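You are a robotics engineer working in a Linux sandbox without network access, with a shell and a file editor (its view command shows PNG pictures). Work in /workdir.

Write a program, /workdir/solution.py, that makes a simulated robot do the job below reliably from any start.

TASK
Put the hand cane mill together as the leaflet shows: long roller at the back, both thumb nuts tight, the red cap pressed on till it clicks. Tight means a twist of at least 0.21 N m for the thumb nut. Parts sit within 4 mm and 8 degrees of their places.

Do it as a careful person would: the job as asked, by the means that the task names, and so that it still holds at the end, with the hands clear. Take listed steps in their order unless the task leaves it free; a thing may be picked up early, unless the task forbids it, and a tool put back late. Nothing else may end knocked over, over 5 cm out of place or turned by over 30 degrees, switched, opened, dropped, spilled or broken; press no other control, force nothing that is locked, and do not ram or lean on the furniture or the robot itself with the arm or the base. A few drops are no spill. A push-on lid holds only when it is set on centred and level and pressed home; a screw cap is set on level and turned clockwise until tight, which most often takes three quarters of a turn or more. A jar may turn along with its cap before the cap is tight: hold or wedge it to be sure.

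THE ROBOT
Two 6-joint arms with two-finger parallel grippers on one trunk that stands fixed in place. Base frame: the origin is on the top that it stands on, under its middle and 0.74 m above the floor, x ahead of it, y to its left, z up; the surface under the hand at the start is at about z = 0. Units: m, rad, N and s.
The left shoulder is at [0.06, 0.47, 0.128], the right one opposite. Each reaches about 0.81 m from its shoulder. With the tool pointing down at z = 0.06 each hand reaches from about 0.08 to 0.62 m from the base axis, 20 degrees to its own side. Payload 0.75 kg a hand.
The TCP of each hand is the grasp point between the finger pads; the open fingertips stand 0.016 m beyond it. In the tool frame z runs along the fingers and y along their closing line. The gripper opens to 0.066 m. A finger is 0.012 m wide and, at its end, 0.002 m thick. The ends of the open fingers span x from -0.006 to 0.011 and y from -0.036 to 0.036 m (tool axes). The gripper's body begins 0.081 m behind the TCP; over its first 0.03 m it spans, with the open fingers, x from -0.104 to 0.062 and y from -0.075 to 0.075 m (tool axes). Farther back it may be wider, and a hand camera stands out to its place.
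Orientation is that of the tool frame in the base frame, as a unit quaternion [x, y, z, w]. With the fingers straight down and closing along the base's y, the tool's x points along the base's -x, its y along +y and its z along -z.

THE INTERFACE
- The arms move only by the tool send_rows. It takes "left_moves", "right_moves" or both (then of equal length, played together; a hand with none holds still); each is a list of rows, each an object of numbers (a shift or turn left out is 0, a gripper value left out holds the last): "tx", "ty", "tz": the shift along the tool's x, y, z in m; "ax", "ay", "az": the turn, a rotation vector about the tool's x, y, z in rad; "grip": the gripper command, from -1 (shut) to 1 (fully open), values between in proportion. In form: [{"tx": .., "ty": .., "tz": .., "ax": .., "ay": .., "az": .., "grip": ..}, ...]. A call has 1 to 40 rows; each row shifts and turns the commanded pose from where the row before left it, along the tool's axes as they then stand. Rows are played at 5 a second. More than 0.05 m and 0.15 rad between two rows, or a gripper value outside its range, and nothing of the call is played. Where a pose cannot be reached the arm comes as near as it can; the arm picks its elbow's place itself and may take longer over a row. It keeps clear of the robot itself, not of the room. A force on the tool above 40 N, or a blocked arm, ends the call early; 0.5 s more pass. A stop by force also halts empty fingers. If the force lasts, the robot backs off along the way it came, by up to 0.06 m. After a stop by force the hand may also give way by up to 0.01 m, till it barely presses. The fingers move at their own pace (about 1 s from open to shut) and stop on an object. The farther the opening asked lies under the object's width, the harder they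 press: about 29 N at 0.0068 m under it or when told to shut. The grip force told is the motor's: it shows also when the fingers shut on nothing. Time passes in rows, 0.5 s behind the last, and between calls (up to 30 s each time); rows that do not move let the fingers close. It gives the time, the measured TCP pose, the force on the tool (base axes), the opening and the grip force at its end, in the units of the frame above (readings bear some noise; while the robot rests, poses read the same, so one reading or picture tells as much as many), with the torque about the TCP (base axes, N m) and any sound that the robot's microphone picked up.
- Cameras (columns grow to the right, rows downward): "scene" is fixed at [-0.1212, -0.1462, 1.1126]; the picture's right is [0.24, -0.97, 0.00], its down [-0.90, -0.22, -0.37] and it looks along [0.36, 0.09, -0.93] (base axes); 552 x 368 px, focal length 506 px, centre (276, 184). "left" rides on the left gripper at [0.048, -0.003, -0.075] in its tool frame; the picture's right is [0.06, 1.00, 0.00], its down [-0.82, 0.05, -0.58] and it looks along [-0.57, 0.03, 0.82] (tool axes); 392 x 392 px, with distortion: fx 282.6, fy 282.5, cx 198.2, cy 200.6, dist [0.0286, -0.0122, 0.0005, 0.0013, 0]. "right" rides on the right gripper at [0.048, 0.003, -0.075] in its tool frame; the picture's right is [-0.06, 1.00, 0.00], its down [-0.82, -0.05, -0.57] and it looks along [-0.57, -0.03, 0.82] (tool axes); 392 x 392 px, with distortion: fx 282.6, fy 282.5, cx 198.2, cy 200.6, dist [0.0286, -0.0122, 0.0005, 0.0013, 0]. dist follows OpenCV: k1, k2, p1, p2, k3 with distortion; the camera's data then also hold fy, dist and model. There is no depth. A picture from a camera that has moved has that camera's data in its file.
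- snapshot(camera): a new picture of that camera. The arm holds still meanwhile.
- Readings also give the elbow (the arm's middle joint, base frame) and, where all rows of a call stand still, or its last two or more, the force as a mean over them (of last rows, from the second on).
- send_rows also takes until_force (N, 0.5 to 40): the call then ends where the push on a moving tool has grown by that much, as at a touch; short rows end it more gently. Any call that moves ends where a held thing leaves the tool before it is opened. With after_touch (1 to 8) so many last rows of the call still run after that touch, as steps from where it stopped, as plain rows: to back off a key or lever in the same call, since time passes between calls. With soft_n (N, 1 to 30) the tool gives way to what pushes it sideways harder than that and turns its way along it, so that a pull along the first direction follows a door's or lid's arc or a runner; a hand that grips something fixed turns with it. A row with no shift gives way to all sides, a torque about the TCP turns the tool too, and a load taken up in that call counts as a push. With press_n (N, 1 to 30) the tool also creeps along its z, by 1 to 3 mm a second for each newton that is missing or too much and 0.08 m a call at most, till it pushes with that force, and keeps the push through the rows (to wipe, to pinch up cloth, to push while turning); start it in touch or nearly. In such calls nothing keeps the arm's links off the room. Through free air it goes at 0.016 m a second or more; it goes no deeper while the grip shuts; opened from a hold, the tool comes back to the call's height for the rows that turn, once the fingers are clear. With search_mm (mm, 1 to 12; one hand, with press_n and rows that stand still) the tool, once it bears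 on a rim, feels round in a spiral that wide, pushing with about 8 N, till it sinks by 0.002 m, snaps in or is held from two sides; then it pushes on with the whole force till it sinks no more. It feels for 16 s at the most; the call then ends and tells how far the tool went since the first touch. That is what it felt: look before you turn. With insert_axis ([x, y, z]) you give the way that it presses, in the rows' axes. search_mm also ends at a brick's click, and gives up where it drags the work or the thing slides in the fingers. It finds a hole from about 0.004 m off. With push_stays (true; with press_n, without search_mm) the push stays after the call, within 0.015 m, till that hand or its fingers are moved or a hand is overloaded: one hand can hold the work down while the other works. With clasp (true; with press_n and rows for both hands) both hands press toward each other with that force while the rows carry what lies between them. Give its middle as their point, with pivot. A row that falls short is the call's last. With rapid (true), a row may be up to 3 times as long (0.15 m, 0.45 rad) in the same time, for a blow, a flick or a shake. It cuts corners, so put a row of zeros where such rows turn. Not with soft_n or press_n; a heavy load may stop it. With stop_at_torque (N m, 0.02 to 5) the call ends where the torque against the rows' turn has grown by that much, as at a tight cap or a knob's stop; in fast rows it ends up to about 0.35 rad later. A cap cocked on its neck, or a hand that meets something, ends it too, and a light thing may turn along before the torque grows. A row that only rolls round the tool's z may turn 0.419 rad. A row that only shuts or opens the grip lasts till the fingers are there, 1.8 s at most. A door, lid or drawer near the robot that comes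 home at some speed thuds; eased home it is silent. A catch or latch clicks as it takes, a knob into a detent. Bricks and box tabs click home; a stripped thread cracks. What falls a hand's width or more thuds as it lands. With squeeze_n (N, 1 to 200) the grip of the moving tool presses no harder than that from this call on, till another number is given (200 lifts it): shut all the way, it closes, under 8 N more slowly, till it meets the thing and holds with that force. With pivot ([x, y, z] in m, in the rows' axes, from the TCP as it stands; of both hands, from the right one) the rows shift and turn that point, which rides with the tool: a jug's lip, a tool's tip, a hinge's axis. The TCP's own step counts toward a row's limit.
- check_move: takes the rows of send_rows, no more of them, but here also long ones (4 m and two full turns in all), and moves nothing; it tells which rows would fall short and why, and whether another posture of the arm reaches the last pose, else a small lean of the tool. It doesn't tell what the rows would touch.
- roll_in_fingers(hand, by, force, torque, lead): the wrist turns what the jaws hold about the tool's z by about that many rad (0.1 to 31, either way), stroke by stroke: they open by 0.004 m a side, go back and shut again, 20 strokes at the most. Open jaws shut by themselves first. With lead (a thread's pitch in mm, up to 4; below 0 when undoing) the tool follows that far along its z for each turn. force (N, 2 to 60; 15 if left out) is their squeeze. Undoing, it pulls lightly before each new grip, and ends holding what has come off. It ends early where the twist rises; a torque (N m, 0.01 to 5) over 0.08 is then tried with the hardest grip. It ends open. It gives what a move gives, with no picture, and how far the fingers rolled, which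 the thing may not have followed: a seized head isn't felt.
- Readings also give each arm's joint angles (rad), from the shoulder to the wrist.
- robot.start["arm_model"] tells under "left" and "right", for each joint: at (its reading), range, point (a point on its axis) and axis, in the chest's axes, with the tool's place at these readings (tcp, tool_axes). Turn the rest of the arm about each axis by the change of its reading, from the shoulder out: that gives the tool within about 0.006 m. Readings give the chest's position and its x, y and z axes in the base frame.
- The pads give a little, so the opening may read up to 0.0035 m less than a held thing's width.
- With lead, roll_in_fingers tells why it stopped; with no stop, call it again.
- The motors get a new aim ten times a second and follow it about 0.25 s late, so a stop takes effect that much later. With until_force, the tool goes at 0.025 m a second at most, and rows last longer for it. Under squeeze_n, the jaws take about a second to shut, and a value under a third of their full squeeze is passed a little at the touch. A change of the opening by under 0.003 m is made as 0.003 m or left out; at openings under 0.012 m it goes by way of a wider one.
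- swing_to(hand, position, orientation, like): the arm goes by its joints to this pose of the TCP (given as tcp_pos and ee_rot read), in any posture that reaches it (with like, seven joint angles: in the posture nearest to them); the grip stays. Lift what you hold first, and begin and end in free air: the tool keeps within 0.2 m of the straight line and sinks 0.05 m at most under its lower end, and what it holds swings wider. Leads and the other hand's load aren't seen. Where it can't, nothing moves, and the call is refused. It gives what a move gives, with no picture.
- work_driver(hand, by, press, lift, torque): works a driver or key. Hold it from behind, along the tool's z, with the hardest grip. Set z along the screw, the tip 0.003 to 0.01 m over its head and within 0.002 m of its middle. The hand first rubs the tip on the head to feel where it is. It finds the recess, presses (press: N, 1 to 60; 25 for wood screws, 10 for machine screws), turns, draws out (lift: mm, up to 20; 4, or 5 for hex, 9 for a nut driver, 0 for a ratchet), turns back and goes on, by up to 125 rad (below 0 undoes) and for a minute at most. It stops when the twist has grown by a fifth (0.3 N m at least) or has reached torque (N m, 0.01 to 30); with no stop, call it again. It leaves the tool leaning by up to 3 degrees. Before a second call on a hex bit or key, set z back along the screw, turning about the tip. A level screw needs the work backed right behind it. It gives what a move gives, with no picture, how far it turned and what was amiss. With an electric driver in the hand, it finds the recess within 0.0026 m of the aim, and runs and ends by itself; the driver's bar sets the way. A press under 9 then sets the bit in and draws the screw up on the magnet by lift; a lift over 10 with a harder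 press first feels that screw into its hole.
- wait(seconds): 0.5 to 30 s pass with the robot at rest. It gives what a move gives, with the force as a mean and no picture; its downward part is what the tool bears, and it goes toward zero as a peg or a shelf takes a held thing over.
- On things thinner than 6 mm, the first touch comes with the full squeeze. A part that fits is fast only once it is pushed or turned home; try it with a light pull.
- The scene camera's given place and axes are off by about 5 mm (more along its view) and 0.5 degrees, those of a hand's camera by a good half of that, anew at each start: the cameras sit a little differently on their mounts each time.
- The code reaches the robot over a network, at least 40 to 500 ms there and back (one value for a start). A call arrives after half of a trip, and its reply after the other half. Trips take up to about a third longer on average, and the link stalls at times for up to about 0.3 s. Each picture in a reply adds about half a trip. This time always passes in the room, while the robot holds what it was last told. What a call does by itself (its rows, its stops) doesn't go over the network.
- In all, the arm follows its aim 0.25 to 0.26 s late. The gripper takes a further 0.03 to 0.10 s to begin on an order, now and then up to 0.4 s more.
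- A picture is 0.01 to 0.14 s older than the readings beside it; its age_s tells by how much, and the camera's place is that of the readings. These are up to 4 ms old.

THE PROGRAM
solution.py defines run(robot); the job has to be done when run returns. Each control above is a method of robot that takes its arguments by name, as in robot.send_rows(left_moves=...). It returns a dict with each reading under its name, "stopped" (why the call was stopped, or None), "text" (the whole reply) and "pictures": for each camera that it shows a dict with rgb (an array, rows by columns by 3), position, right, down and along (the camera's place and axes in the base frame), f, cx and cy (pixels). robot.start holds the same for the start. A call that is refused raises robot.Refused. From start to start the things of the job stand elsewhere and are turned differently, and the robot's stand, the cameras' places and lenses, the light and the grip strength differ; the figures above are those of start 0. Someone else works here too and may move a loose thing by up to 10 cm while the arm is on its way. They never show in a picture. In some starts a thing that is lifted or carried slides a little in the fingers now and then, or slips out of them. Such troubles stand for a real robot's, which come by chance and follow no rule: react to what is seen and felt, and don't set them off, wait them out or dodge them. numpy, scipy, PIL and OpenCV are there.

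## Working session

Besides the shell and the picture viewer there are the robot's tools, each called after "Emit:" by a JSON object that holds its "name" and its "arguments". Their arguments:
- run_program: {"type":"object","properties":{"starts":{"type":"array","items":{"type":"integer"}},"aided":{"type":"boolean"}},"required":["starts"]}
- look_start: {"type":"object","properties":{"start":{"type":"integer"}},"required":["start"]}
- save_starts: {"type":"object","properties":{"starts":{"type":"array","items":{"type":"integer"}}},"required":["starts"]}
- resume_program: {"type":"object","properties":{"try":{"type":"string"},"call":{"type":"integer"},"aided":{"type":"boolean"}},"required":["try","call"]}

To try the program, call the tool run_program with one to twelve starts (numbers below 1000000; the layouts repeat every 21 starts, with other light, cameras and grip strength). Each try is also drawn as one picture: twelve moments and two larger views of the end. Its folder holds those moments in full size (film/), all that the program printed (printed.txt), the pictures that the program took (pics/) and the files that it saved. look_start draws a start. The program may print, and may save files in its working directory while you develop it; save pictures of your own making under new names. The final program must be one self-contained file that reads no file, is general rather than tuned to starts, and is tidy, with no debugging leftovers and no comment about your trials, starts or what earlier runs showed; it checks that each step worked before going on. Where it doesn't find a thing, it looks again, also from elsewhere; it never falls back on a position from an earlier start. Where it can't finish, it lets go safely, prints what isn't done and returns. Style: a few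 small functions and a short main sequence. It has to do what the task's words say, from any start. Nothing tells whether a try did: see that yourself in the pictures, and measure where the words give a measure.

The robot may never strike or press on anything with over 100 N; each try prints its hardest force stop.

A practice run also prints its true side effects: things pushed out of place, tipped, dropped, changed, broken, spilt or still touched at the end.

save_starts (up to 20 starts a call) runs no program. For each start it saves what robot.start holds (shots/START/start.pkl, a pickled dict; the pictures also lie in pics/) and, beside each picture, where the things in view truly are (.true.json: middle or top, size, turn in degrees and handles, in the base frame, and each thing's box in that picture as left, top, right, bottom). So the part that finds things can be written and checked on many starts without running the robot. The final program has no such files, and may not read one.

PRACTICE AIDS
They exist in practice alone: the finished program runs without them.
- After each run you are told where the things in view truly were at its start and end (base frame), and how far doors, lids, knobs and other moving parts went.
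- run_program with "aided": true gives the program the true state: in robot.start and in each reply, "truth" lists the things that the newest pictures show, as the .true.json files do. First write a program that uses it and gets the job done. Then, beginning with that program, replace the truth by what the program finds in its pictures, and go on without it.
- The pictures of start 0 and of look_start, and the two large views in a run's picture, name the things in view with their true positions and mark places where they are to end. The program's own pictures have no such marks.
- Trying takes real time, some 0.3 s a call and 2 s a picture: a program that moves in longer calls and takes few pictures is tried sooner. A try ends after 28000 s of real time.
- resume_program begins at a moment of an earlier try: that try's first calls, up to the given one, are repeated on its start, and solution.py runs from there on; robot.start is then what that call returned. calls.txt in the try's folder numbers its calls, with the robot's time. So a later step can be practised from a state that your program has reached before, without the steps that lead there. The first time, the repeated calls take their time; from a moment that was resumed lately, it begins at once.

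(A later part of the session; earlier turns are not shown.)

View /tmp/m0.png

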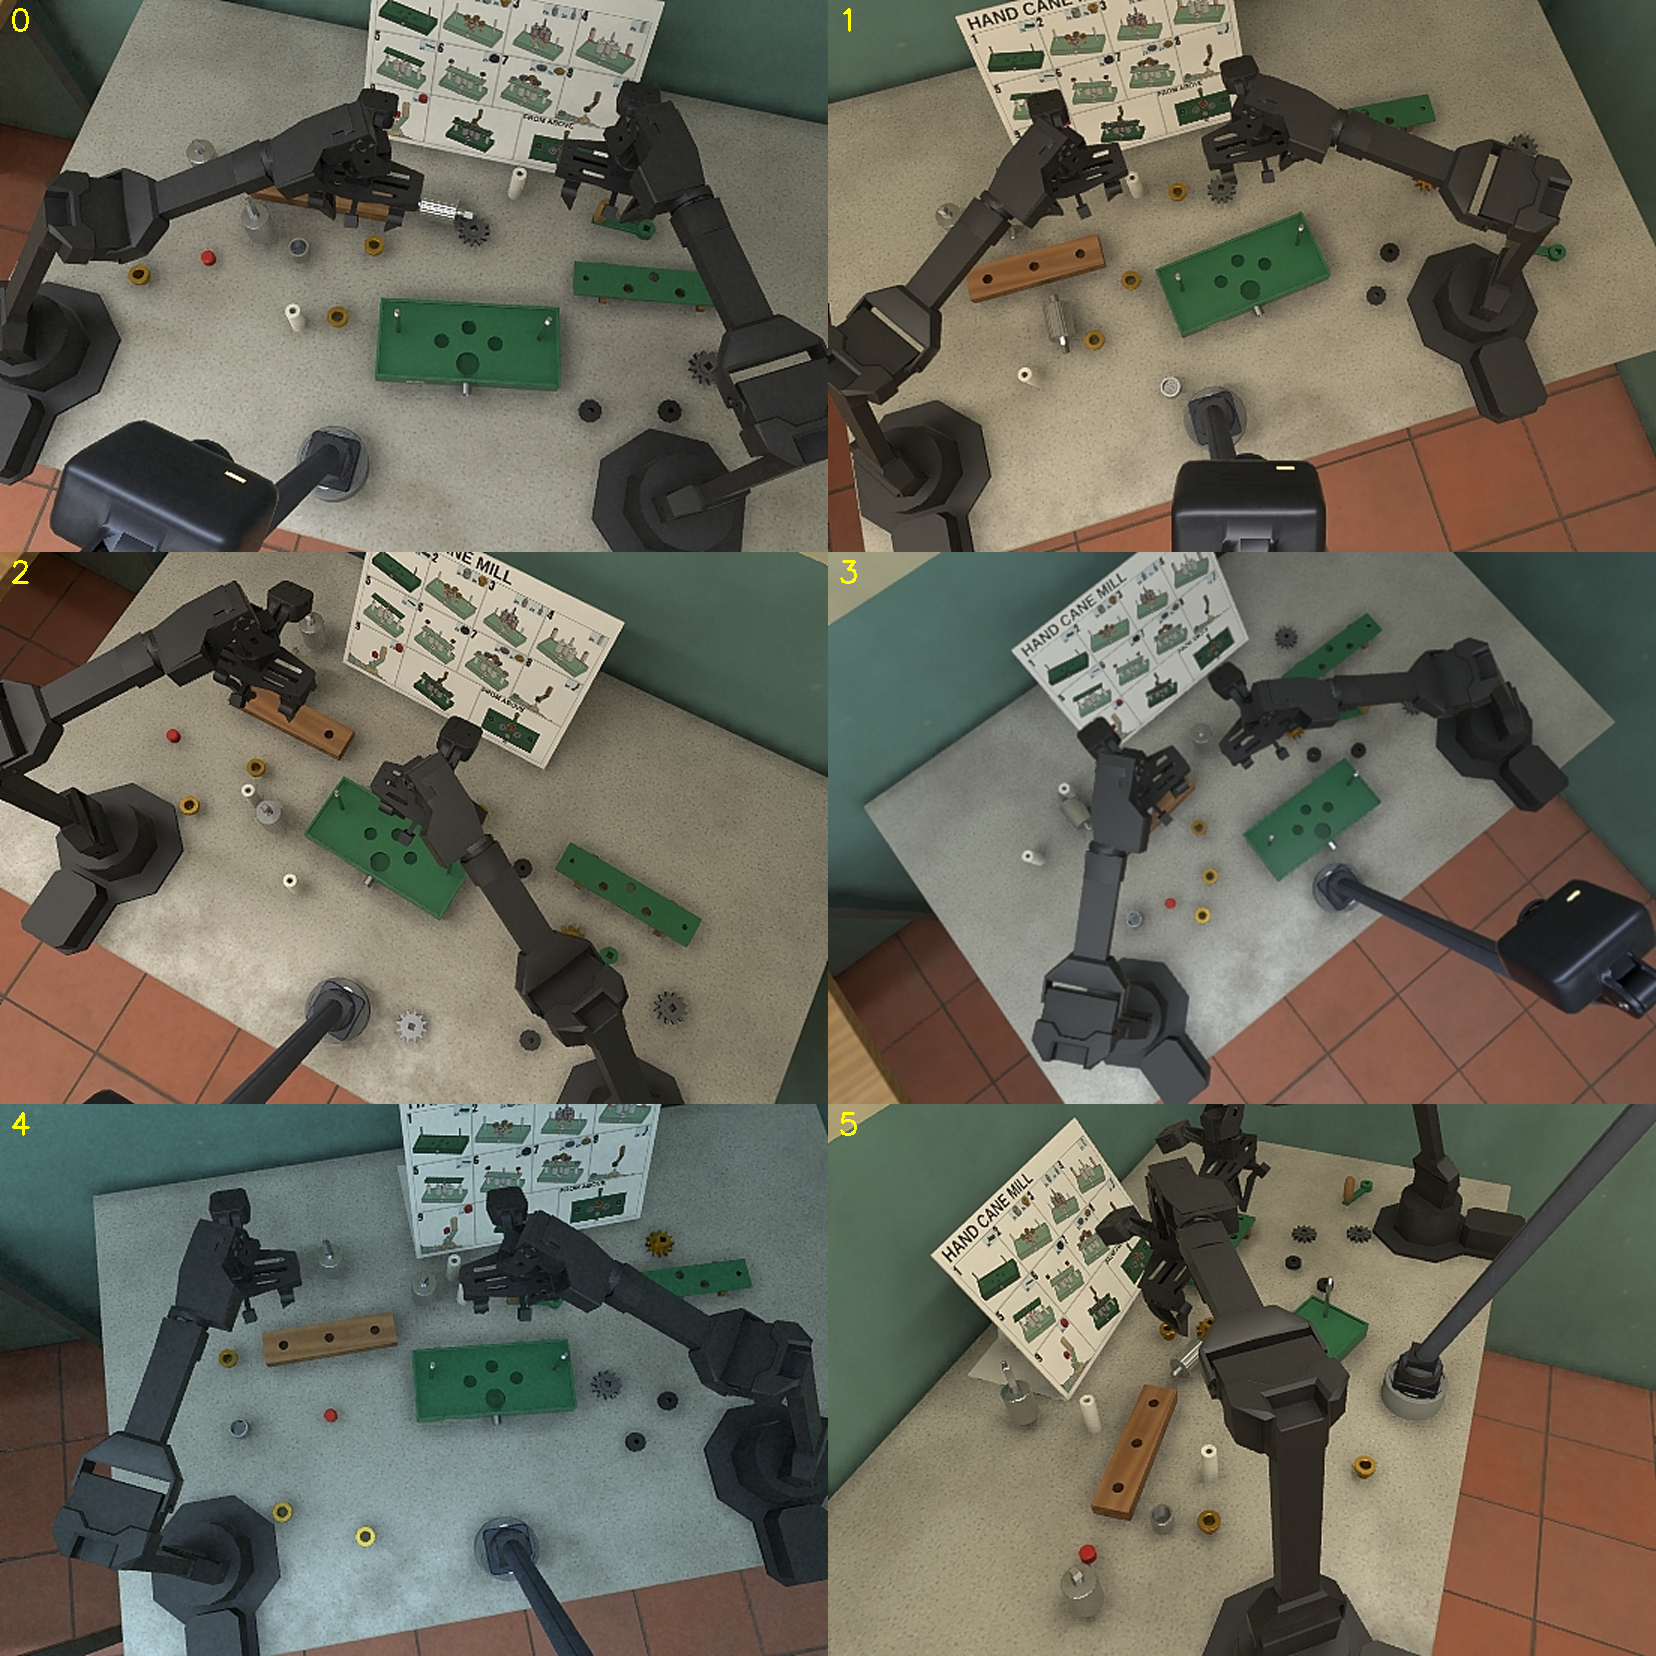

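View /tmp/m1.png

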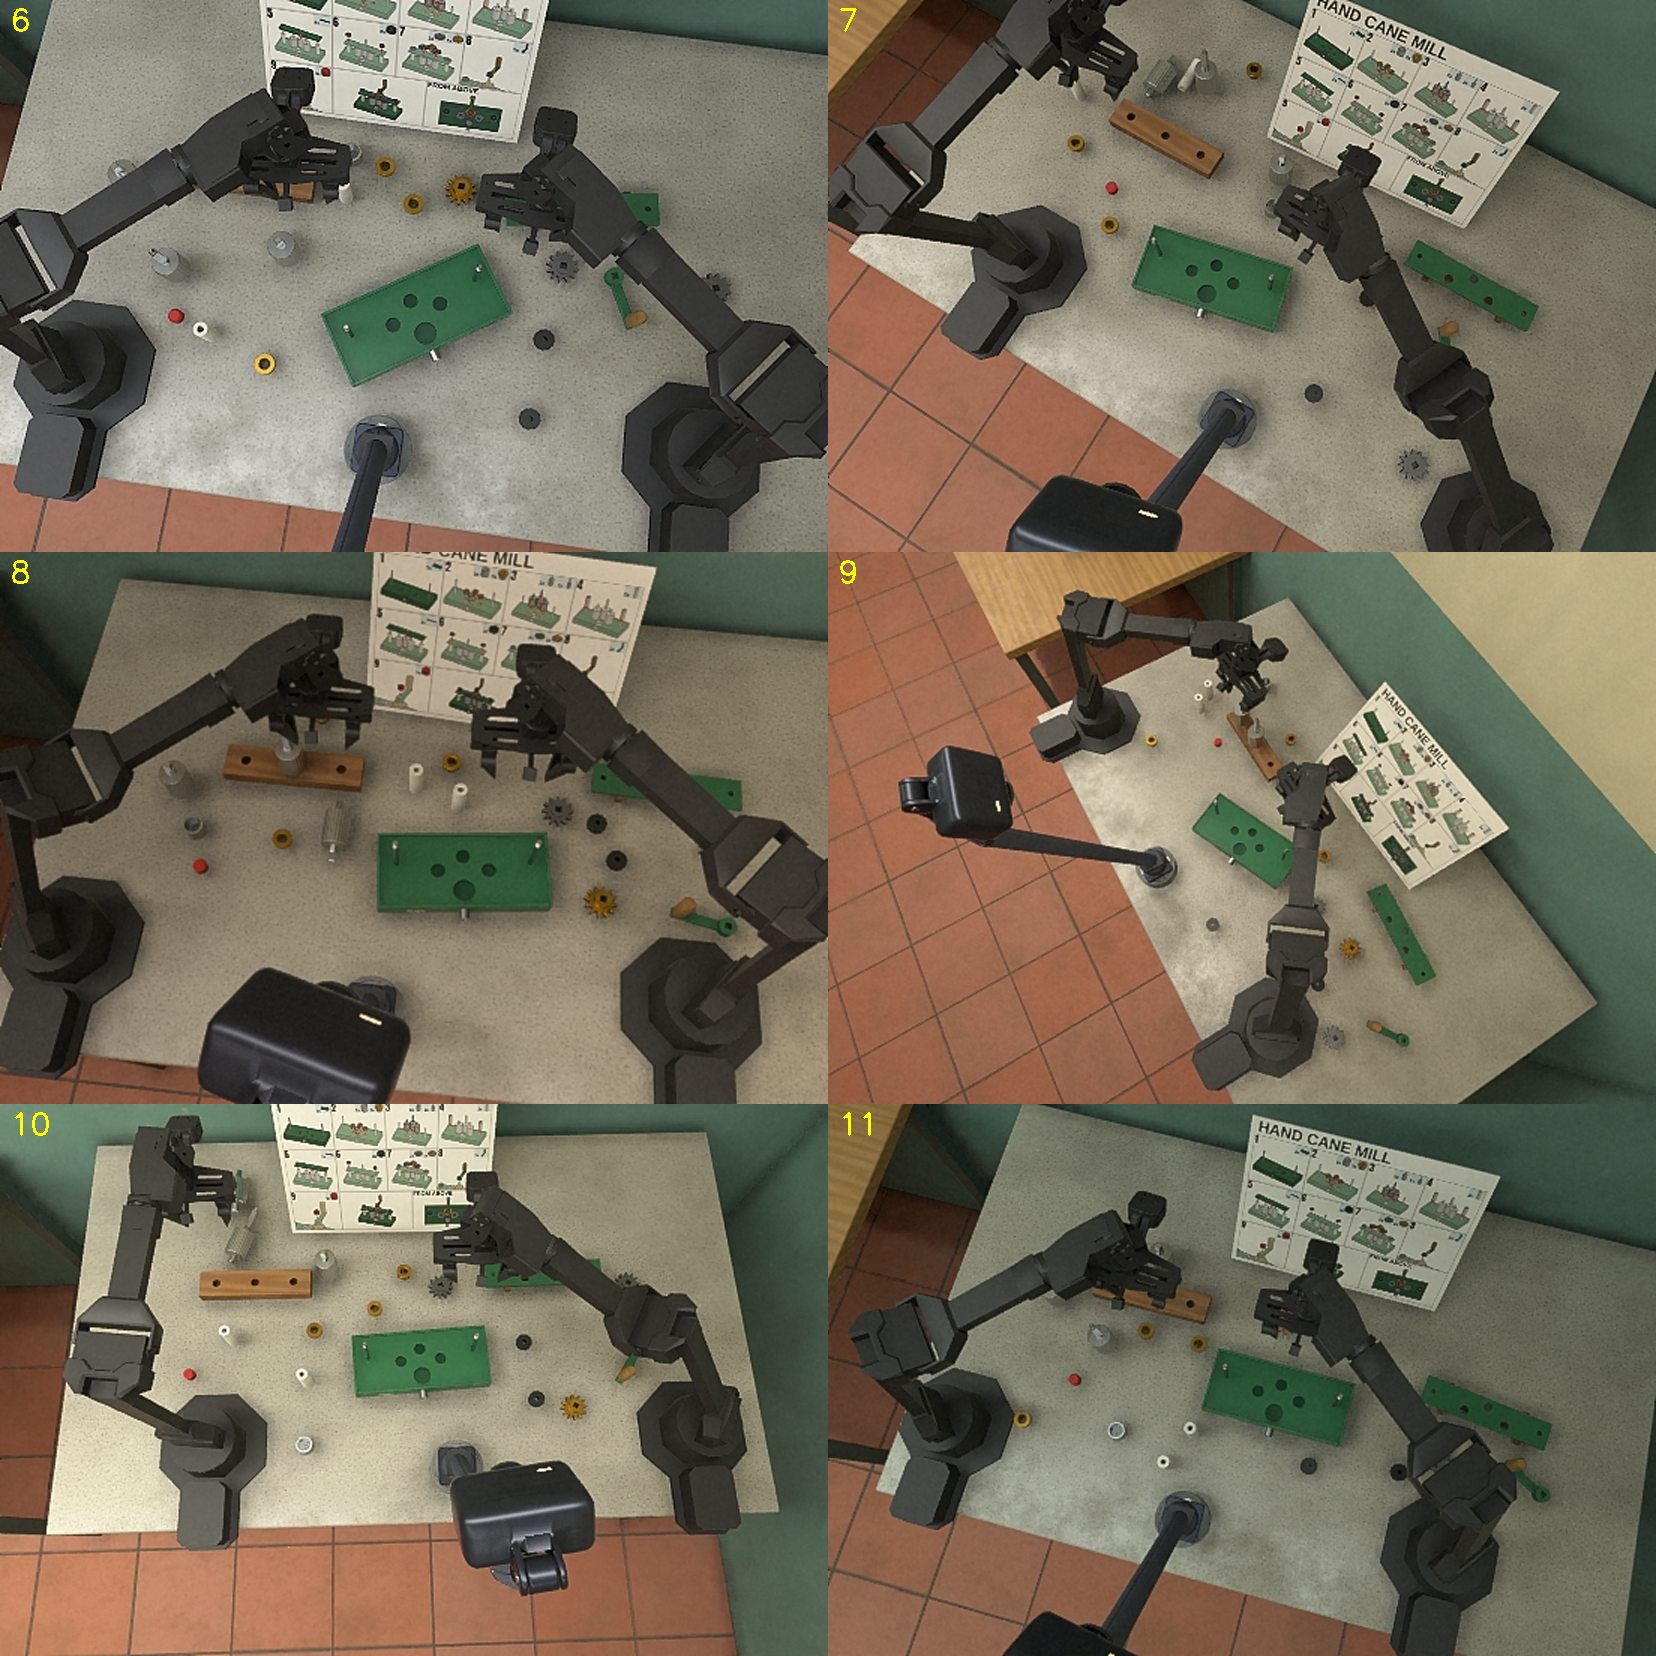

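View /tmp/m2.png

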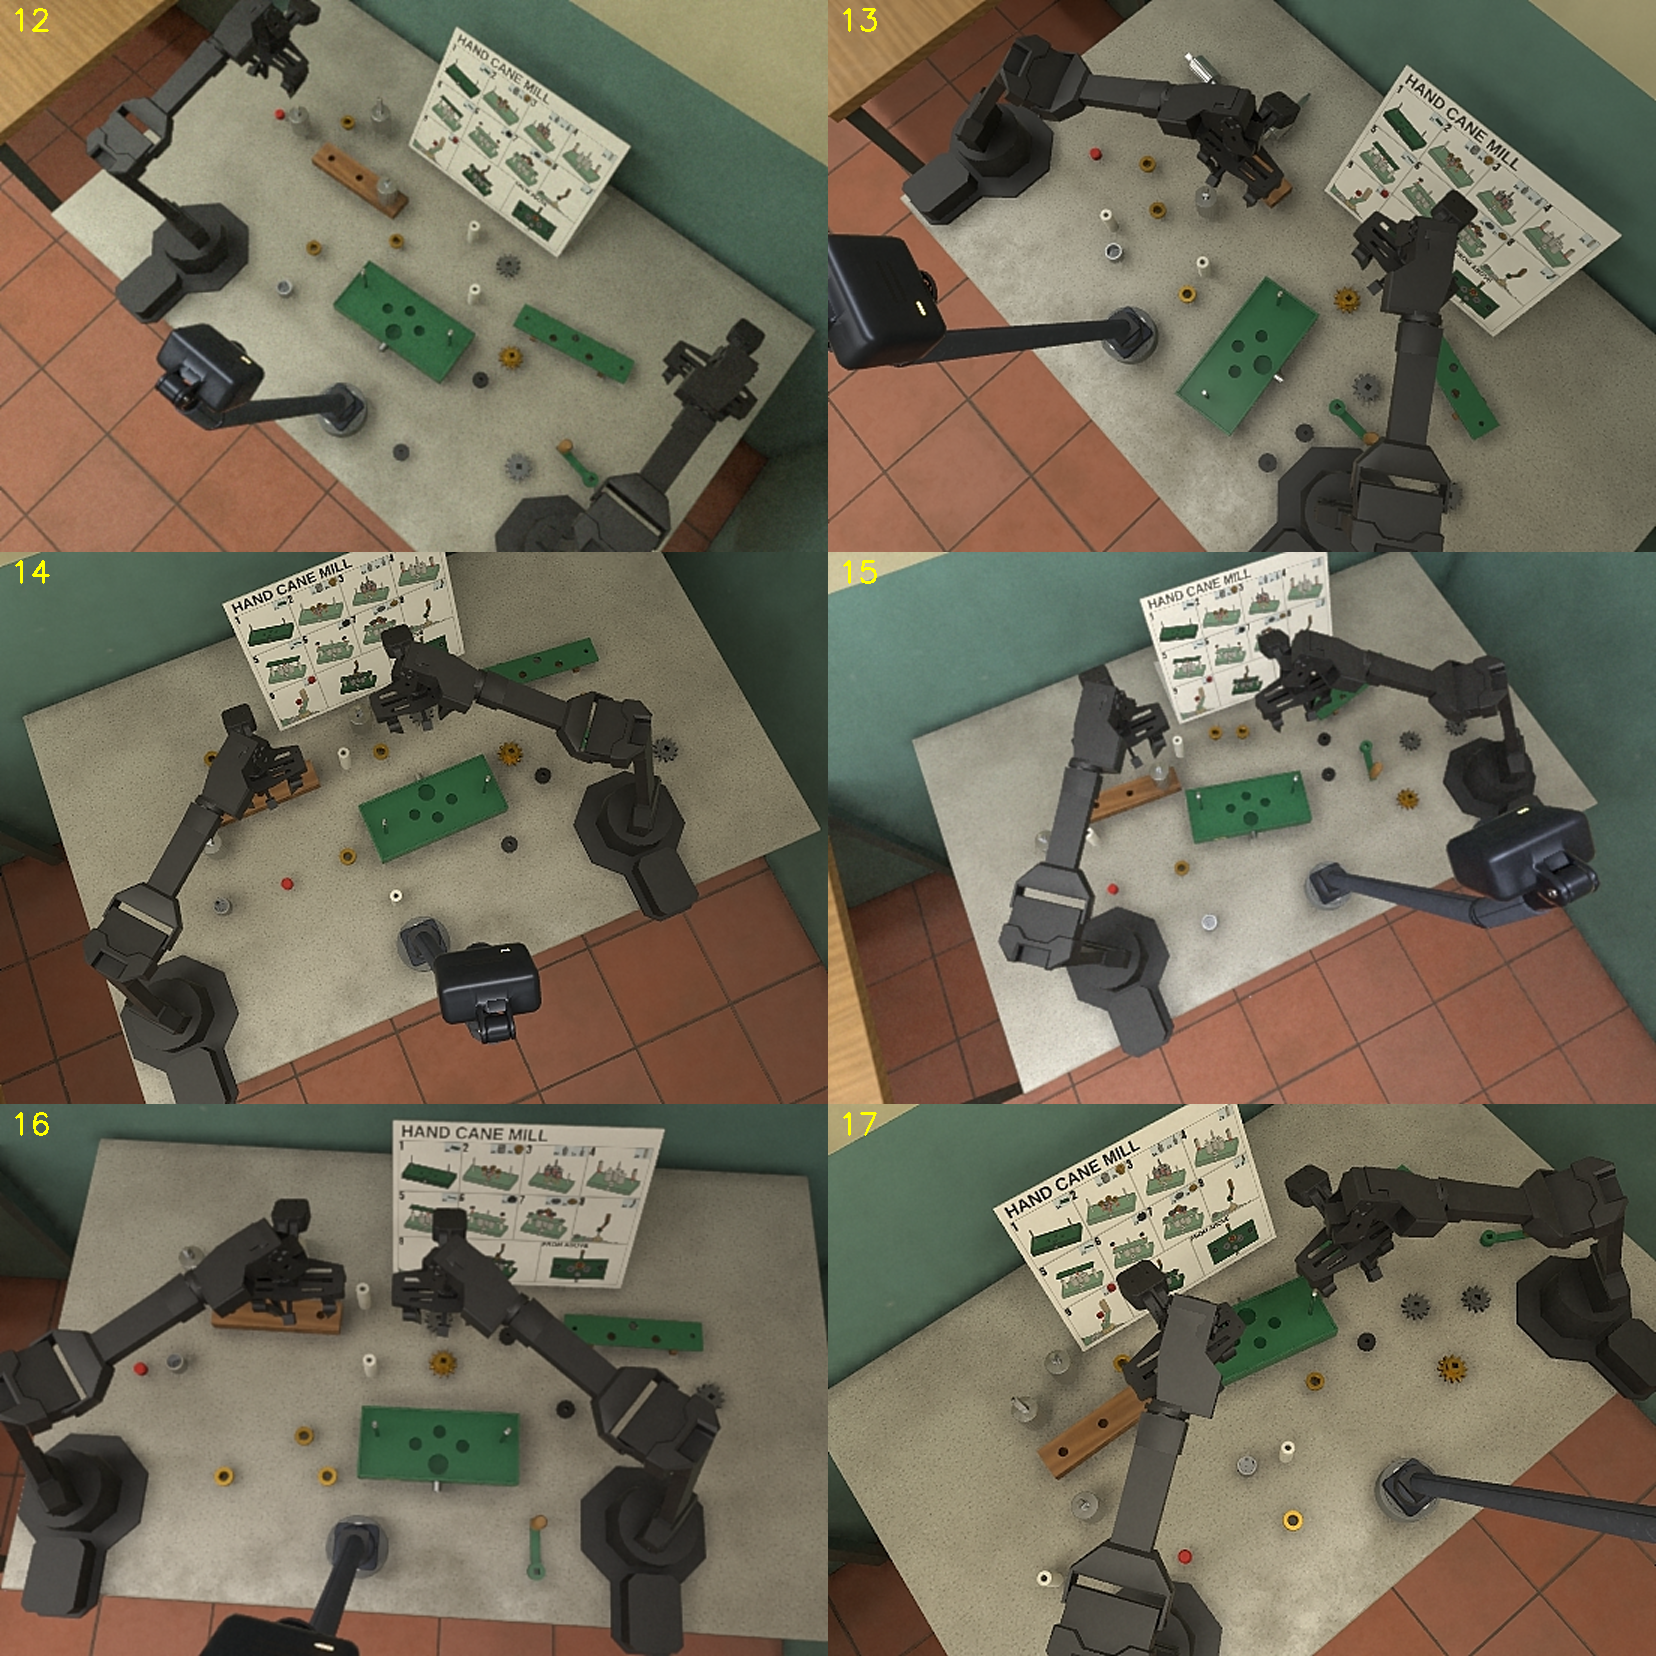

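```bash
cd /workdir; python3 - <<'E'
import json,glob,pickle
for s in range(20):
    seen={}
    for c in ('scene','left','right'):
        for t in json.load(open(f'shots/{s}/pics/000_{c}.true.json'))['things']:
            seen[(t['name'],tuple(t['centre']))]=t
    d=pickle.load(open(f'shots/{s}/start.pkl','rb'))
    am=d['arm_model']
    print('==',s,'shoulders',am['left']['point'][1],am['right']['point'][1],'chest',d['chest position'])
    print('  ','; '.join(f"{k[0]} {k[1][0]:.2f},{k[1][1]:.2f}"+(f" z{k[1][2]} y{t['yaw']:.0f} t{t['tilt']}" if ('roller' in k[0] or t['tilt'] or k[0] in('mill foot','bearing plate','crank')) else '') for k,t in sorted(seen.items()) if ('roller' in k[0] or t['tilt'] or k[0] in('mill foot','bearing plate','crank'))))
names={}
for s in range(20):
    for c in ('scene','left','right'):
        for t in json.load(open(f'shots/{s}/pics/000_{c}.true.json'))['things']:
            names.setdefault(t['name'],[]).append(t)
import numpy as np
for n,v in names.items():
    c=np.array([t['centre'] for t in v])
    print(n,len(v),set(tuple(t['size']) for t in v),c.min(0),c.max(0),set(k for t in v for k in t))
E
```

```text
== 0 shoulders [0.06, 0.47, 0.0] [0.06, -0.47, 0.0] chest [-0.0001, -0.0001, 0.1282]
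   bearing plate 0.38,-0.40 z0.018 y-81 t0; crank 0.48,-0.34 z0.032 y88 t0; long roller 0.32,0.21 z0.07 y-108 t0; mill foot 0.21,-0.15 z0.061 y-79 t0; short roller 0.41,0.33 z0.052 y-135 t0; short roller 0.43,-0.06 z0.022 y0 t90
== 1 shoulders [0.06, 0.47, 0.0] [0.06, -0.47, 0.0] chest [-0.0, -0.0, 0.1281]
   bearing plate 0.43,-0.41 z0.018 y-95 t0; crank 0.12,-0.61 z0.032 y62 t0; long roller 0.46,0.25 z0.022 y-90 t90; mill foot 0.21,-0.11 z0.061 y-84 t0; short roller 0.22,0.20 z0.022 y-91 t90; short roller 0.44,0.33 z0.052 y-112 t0
== 2 shoulders [0.06, 0.47, 0.0] [0.06, -0.47, 0.0] chest [0.0001, -0.0002, 0.128]
   bearing plate 0.39,-0.33 z0.018 y-94 t0; crank 0.25,-0.34 z0.032 y176 t0; long roller 0.47,0.34 z0.07 y164 t0; mill foot 0.27,0.06 z0.061 y-94 t0; short roller 0.22,0.25 z0.052 y-6 t0; short roller 0.55,0.37 z0.052 y95 t0
== 3 shoulders [0.06, 0.47, 0.0] [0.06, -0.47, 0.0] chest [0.0001, -0.0001, 0.128]
   bearing plate 0.41,-0.33 z0.018 y-90 t0; crank 0.28,-0.26 z0.032 y-111 t0; long roller 0.36,0.22 z0.077 y-82 t0; mill foot 0.14,-0.05 z0.061 y-91 t0; short roller 0.42,0.03 z0.052 y21 t0; short roller 0.46,0.33 z0.022 y94 t90
== 4 shoulders [0.06, 0.47, 0.0] [0.06, -0.47, 0.0] chest [-0.0, 0.0, 0.1281]
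   bearing plate 0.40,-0.40 z0.018 y-92 t0; crank 0.41,-0.14 z0.032 y79 t0; long roller 0.53,0.20 z0.07 y50 t0; mill foot 0.27,-0.03 z0.061 y-96 t0; short roller 0.45,0.06 z0.052 y-141 t0; short roller 0.53,0.29 z0.052 y-133 t0
== 5 shoulders [0.06, 0.47, 0.0] [0.06, -0.47, 0.0] chest [0.0, -0.0001, 0.128]
   bearing plate 0.44,-0.25 z0.018 y-93 t0; crank 0.23,-0.56 z0.032 y70 t0; long roller 0.57,0.26 z0.07 y44 t0; mill foot 0.20,-0.00 z0.061 y-109 t0; short roller 0.32,0.49 z0.052 y-22 t0; short roller 0.37,0.06 z0.022 y-14 t90
== 6 shoulders [0.06, 0.47, 0.0] [0.06, -0.47, 0.0] chest [-0.0001, 0.0001, 0.128]
   bearing plate 0.42,-0.27 z0.018 y-82 t0; crank 0.28,-0.35 z0.032 y-155 t0; long roller 0.23,0.36 z0.07 y53 t0; mill foot 0.20,-0.03 z0.061 y-57 t0; short roller 0.28,0.19 z0.052 y49 t0; short roller 0.36,0.45 z0.052 y-135 t0
== 7 shoulders [0.06, 0.47, 0.0] [0.06, -0.47, 0.0] chest [0.0, -0.0002, 0.128]
   bearing plate 0.43,-0.26 z0.018 y-91 t0; crank 0.30,-0.28 z0.032 y38 t0; long roller 0.54,0.37 z0.07 y99 t0; mill foot 0.20,0.15 z0.061 y-77 t0; short roller 0.44,0.15 z0.052 y178 t0; short roller 0.51,0.46 z0.022 y91 t90; spacer 0.54,0.41 z0.01 y92 t90
== 8 shoulders [0.06, 0.47, 0.0] [0.06, -0.47, 0.0] chest [0.0, -0.0, 0.128]
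   bearing plate 0.42,-0.44 z0.018 y-92 t0; crank 0.20,-0.49 z0.032 y79 t0; long roller 0.39,0.18 z0.077 y-90 t0; mill foot 0.22,-0.12 z0.061 y-83 t0; short roller 0.28,0.09 z0.022 y90 t90; short roller 0.33,0.36 z0.052 y-88 t0
== 9 shoulders [0.06, 0.47, 0.0] [0.06, -0.47, 0.0] chest [-0.0, 0.0, 0.1281]
   bearing plate 0.44,-0.45 z0.018 y-96 t0; crank 0.28,-0.62 z0.032 y125 t0; long roller 0.40,0.18 z0.077 y-90 t0; mill foot 0.23,-0.06 z0.061 y-66 t0; short roller 0.40,0.26 z0.059 y-90 t0; short roller 0.42,0.01 z0.052 y42 t0
== 10 shoulders [0.06, 0.47, 0.0] [0.06, -0.47, 0.0] chest [-0.0001, 0.0001, 0.128]
   bearing plate 0.40,-0.20 z0.018 y-89 t0; crank 0.20,-0.37 z0.032 y145 t0; long roller 0.51,0.43 z0.022 y-110 t90; mill foot 0.21,0.06 z0.061 y-87 t0; short roller 0.42,0.25 z0.052 y-13 t0; short roller 0.62,0.45 z0.022 y-93 t90
== 11 shoulders [0.06, 0.47, 0.0] [0.06, -0.47, 0.0] chest [0.0001, 0.0001, 0.1278]
   bearing plate 0.34,-0.50 z0.018 y-98 t0; crank 0.23,-0.60 z0.032 y60 t0; long roller 0.28,0.24 z0.07 y-41 t0; mill foot 0.26,-0.11 z0.061 y-90 t0; short roller 0.35,0.36 z0.052 y-45 t0; short roller 0.47,0.18 z0.052 y65 t0
== 12 shoulders [0.06, 0.47, 0.0] [0.06, -0.47, 0.0] chest [-0.0002, -0.0, 0.1282]
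   bearing plate 0.41,-0.26 z0.018 y-79 t0; crank 0.22,-0.41 z0.032 y81 t0; long roller 0.53,0.37 z0.07 y20 t0; mill foot 0.21,0.03 z0.061 y-86 t0; short roller 0.40,0.24 z0.059 y-87 t0; short roller 0.41,0.50 z0.052 y128 t0
== 13 shoulders [0.06, 0.47, 0.0] [0.06, -0.47, 0.0] chest [0.0, -0.0001, 0.1278]
   bearing plate 0.37,-0.44 z0.018 y-105 t0; crank 0.18,-0.39 z0.032 y-90 t0; long roller 0.52,0.12 z0.022 y92 t90; mill foot 0.13,-0.18 z0.061 y9 t0; short roller 0.27,0.09 z0.052 y-50 t0; short roller 0.47,0.31 z0.022 y177 t90
== 14 shoulders [0.06, 0.47, 0.0] [0.06, -0.47, 0.0] chest [0.0, -0.0001, 0.1279]
   bearing plate 0.44,-0.45 z0.018 y-95 t0; crank 0.28,-0.48 z0.032 y-14 t0; long roller 0.50,0.17 z0.07 y150 t0; mill foot 0.25,-0.12 z0.061 y90 t0; short roller 0.33,0.30 z0.052 y-170 t0; short roller 0.46,-0.06 z0.052 y-79 t0
== 15 shoulders [0.06, 0.47, 0.0] [0.06, -0.47, 0.0] chest [-0.0003, -0.0002, 0.128]
   bearing plate 0.42,-0.30 z0.018 y-77 t0; crank 0.23,-0.24 z0.032 y162 t0; long roller 0.50,0.35 z0.07 y-22 t0; mill foot 0.23,0.08 z0.061 y-105 t0; short roller 0.34,0.51 z0.052 y-121 t0; short roller 0.38,0.23 z0.059 y-94 t0
== 16 shoulders [0.06, 0.47, 0.0] [0.06, -0.47, 0.0] chest [0.0001, 0.0001, 0.1279]
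   bearing plate 0.40,-0.46 z0.018 y-90 t0; crank 0.02,-0.29 z0.032 y1 t0; long roller 0.50,0.22 z0.07 y16 t0; mill foot 0.17,-0.12 z0.061 y-89 t0; short roller 0.48,0.33 z0.052 y-110 t0; short roller 0.51,0.15 z0.052 y86 t0
== 17 shoulders [0.06, 0.47, 0.0] [0.06, -0.47, 0.0] chest [-0.0001, 0.0001, 0.1279]
   bearing plate 0.44,-0.30 z0.018 y-84 t0; crank 0.24,-0.48 z0.032 y-118 t0; long roller 0.48,0.42 z0.07 y-10 t0; mill foot 0.38,0.02 z0.061 y78 t0; short roller 0.29,0.43 z0.052 y9 t0; short roller 0.52,0.33 z0.052 y44 t0
== 18 shoulders [0.06, 0.47, 0.0] [0.06, -0.47, 0.0] chest [-0.0001, 0.0001, 0.1279]
   bearing plate 0.41,-0.32 z0.018 y-94 t0; crank 0.27,-0.37 z0.032 y12 t0; long roller 0.40,0.28 z0.077 y-90 t0; mill foot 0.22,0.06 z0.061 y126 t0; short roller 0.29,0.29 z0.052 y29 t0; short roller 0.52,0.28 z0.052 y156 t0
== 19 shoulders [0.06, 0.47, 0.0] [0.06, -0.47, 0.0] chest [-0.0, -0.0, 0.1281]
   bearing plate 0.39,-0.24 z0.018 y-76 t0; crank 0.19,-0.29 z0.032 y-87 t0; long roller 0.55,0.26 z0.07 y-42 t0; mill foot 0.23,0.12 z0.061 y99 t0; short roller 0.27,0.33 z0.022 y88 t90; short roller 0.46,0.20 z0.052 y51 t0
mill foot 60 {(0.27, 0.138, 0.121)} [ 0.134 -0.182  0.061] [0.381 0.151 0.061] {'size', 'name', 'tilt', 'foot_top_z', 'box', 'centre', 'yaw'}
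bush 180 {(0.032, 0.032, 0.022)} [ 0.04  -0.189  0.011] [0.616 0.524 0.011] {'size', 'name', 'tilt', 'foot_top_z', 'box', 'centre', 'yaw'}
long roller 60 {(0.044, 0.044, 0.139)} [0.23  0.12  0.022] [0.566 0.429 0.077] {'size', 'name', 'tilt', 'foot_top_z', 'box', 'centre', 'yaw'}
short roller 120 {(0.044, 0.044, 0.104)} [ 0.219 -0.058  0.022] [0.617 0.505 0.059] {'size', 'name', 'tilt', 'foot_top_z', 'box', 'centre', 'yaw'}
gear 114 {(0.052, 0.052, 0.015)} [ 0.033 -0.666  0.008] [0.502 0.013 0.008] {'size', 'name', 'tilt', 'foot_top_z', 'box', 'centre', 'yaw'}
spacer 120 {(0.022, 0.022, 0.069)} [ 0.089 -0.164  0.01 ] [0.544 0.582 0.034] {'size', 'name', 'tilt', 'foot_top_z', 'box', 'centre', 'yaw'}
strainer cup 60 {(0.032, 0.032, 0.03)} [0.041 0.056 0.015] [0.523 0.402 0.015] {'size', 'name', 'tilt', 'foot_top_z', 'box', 'centre', 'yaw'}
bearing plate 60 {(0.246, 0.054, 0.008)} [ 0.338 -0.499  0.018] [ 0.442 -0.204  0.018] {'size', 'name', 'tilt', 'foot_top_z', 'box', 'centre', 'yaw'}
crank 60 {(0.101, 0.028, 0.063)} [ 0.016 -0.617  0.032] [ 0.478 -0.14   0.032] {'size', 'name', 'tilt', 'foot_top_z', 'box', 'centre', 'yaw'}
thumb nut 69 {(0.032, 0.032, 0.016)} [ 0.053 -0.453  0.008] [ 0.386 -0.108  0.008] {'size', 'name', 'tilt', 'foot_top_z', 'box', 'centre', 'yaw'}
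drive gear 57 {(0.052, 0.052, 0.024)} [ 0.101 -0.479  0.012] [ 0.48  -0.029  0.012] {'size', 'name', 'tilt', 'foot_top_z', 'box', 'centre', 'yaw'}
```

Emit:
{"name": "look_start", "arguments": {"start": 20}}

```text
time_s: 0.0
left_tcp_pos: [0.3967, 0.4698, 0.2719]
left_ee_rot: [-0.001, 1.0, 0.001, -0.006]
left_contact_force: [-0.3, 0.7, -0.3]
left_torque: [0.0, 0.03, 0.02]
left_grip_width: 0.0659
left_grip_force: 0.1
left_joint angles: [0.002, -0.058, 0.0, 1.494, -0.002, 1.719, 0.002]
left_elbow: [0.1019, 0.47, 0.4309]
right_tcp_pos: [0.4012, -0.4003, 0.2773]
right_ee_rot: [-0.001, 1.0, -0.002, -0.006]
right_contact_force: [0.3, -0.5, -0.9]
right_torque: [-0.03, 0.03, -0.01]
right_grip_width: 0.0659
right_grip_force: 0.1
right_joint angles: [0.201, -0.016, 0.0, 1.426, 0.0, 1.745, 0.199]
right_elbow: [0.1138, -0.459, 0.4289]
chest position: [-0.0, -0.0, 0.128]
chest axes: [[1.0, 0.0004, 0.0], [-0.0004, 1.0, 0.0], [0.0, 0.0, 1.0]]
pictures: runs/002_start20/pics/000_scene.png, runs/002_start20/pics/000_right.png, runs/002_start20/pics/000_left.png
```

View /workdir/runs/002_start20/pics/000_scene.png

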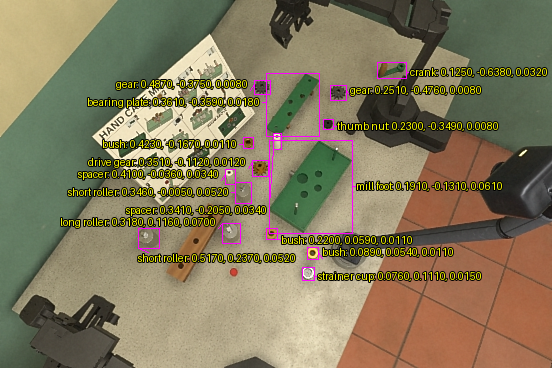

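```bash
cd /workdir; ls -R runs; python3 - <<'E'
import cv2, numpy as np
for k in range(2):
    ims=[]
    for s in range(k*10,k*10+10):
        for c in ('left','right'):
            im=cv2.imread(f'shots/{s}/pics/000_{c}.png')[::-1,::-1].copy()
            cv2.putText(im,f'{s}{c[0]}',(10,30),0,1,(0,255,255),2)
            ims.append(im)
    cv2.imwrite(f'/tmp/h{k}.png',np.vstack([np.hstack(ims[i:i+5]) for i in range(0,20,5)]))
E
```

```text
runs:
002_start20

runs/002_start20:
pics

runs/002_start20/pics:
000_left.json
000_left.png
000_right.json
000_right.png
000_scene.json
000_scene.png
```

View /tmp/h0.png

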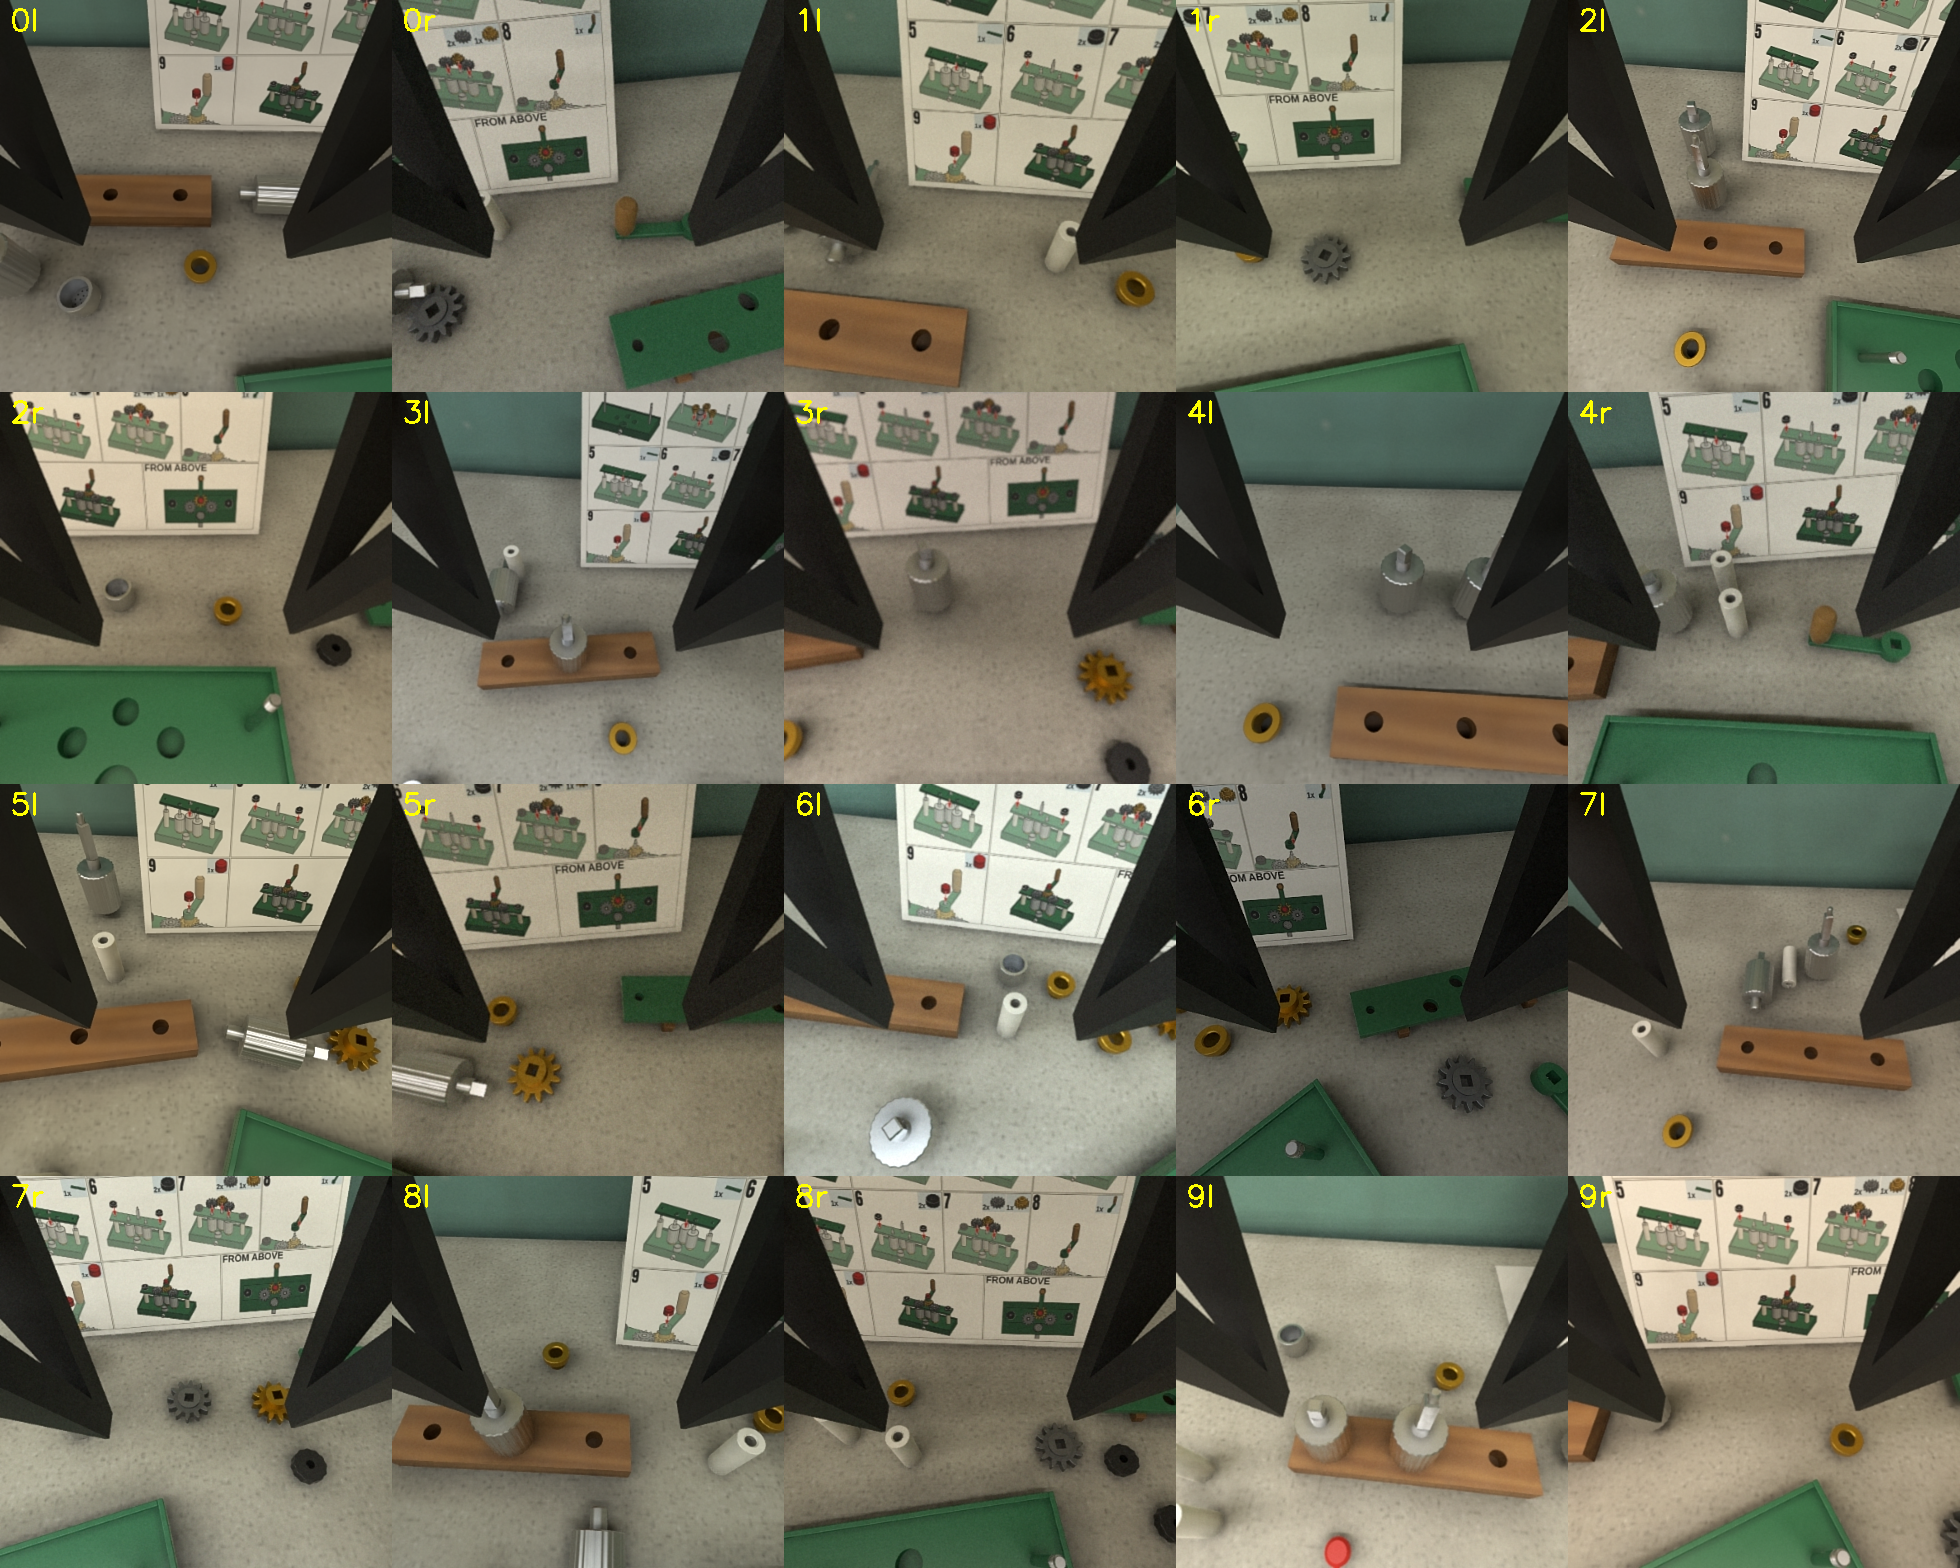

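```bash
mkdir -p /workdir/dev; cd /workdir; cat > dev/base.py <<'E'
import numpy as np, cv2, pickle, time, os
from scipy.spatial.transform import Rotation as Rot
DOWN = np.diag([-1.0, 1.0, -1.0])
def rz(a): return Rot.from_rotvec([0,0,a]).as_matrix()
def ry(a): return Rot.from_rotvec([0,a,0]).as_matrix()
def rx(a): return Rot.from_rotvec([a,0,0]).as_matrix()
CAMP={'left':np.array([0.048,-0.003,-0.075]),'right':np.array([0.048,0.003,-0.075])}
class B:
    def __init__(s, robot):
        s.r=robot; s.last=robot.start; s.log=[]
    def pose(s,h):
        return np.array(s.last[h+'_tcp_pos']), Rot.from_quat(s.last[h+'_ee_rot']).as_matrix()
    def call(s,name,**k):
        r=getattr(s.r,name)(**k)
        if 'left_tcp_pos' in r: s.last=r
        s.log.append((name,k,r))
        return r
    def rows(s,h,p,R,step=0.04,astep=0.13,grip=None):
        p0,R0=s.pose(h)
        rv=Rot.from_matrix(R0.T@R).as_rotvec()
        n=int(max(1,np.ceil(np.linalg.norm(p-p0)/step),np.ceil(np.linalg.norm(rv)/astep)))
        rows=[];Rk=R0
        for i in range(n):
            t=Rk.T@(p-p0)/n
            row=dict(zip(('tx','ty','tz','ax','ay','az'),map(float,[*t,*(rv/n)])))
            if grip is not None: row['grip']=grip
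            rows.append(row); Rk=Rk@Rot.from_rotvec(rv/n).as_matrix()
        return rows
    def go(s,h,p,R,step=0.04,grip=None,**k):
        rows=s.rows(h,np.array(p,float),R,step=step,grip=grip)
        for i in range(0,len(rows),40):
            r=s.call('send_rows',**{h+'_moves':rows[i:i+40]},**k)
            if r['stopped']: print('STOP',r['stopped']); break
        return r
    def snap(s,c):
        return s.call('snapshot',camera=c)
    def save(s):
        pickle.dump(s.log,open('log.pkl','wb'))
E
python3 - <<'E'
import pickle,numpy as np
d=pickle.load(open('/workdir/shots/0/start.pkl','rb'))['pictures']['scene']
for u,v in ((735/3,278/3),(1240/3,355/3),(1325/3,3/3)):
    r=d['along']+d['right']*(u-d['cx'])/d['f']+d['down']*(v-d['cy'])/d['f']
    print(d['position']-r*d['position'][2]/r[2])
E
cat dev/base.py > solution.py; cat >> solution.py <<'E'
def run(robot):
    b=B(robot)
    print(os.getcwd(), os.listdir('.'), os.path.exists('/workdir/dev/base.py'))
    print([a for a in dir(robot) if not a.startswith('_')])
    print(robot.start.get('truth'))
    r=b.go('right',[0.35,-0.45,0.3],DOWN)
    print(r['text']); print(r.keys(), r['pictures'].keys())
    R=ry(-0.45)@DOWN
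    for z,x in ((0.25,0.55),(0.17,0.52),(0.10,0.50)):
        for y in (0.04,-0.08,-0.20):
            h='left'
            r=b.go(h,[x,y,z],R)
            print([x,y,z],r['left_tcp_pos'],r['left_contact_force'],r['time_s'])
            r=b.snap(h)
    print(r['text']); print(r.keys(), r['pictures'].keys())
    b.go('left',[0.35,0.2,0.3],DOWN)
    b.save()
E
```

```text
[0.53947734 0.0959693  0.        ]
[ 0.56680357 -0.33273417  0.        ]
[ 0.95421527 -0.358169    0.        ]
```

```bash
cd /workdir; sed -i 's/((0.25,0.55),(0.17,0.52),(0.10,0.50))/((0.25,0.62),(0.18,0.57),(0.11,0.52))/; s/ry(-0.45)/ry(-0.3)/' solution.py
```

```text
(no output)
```

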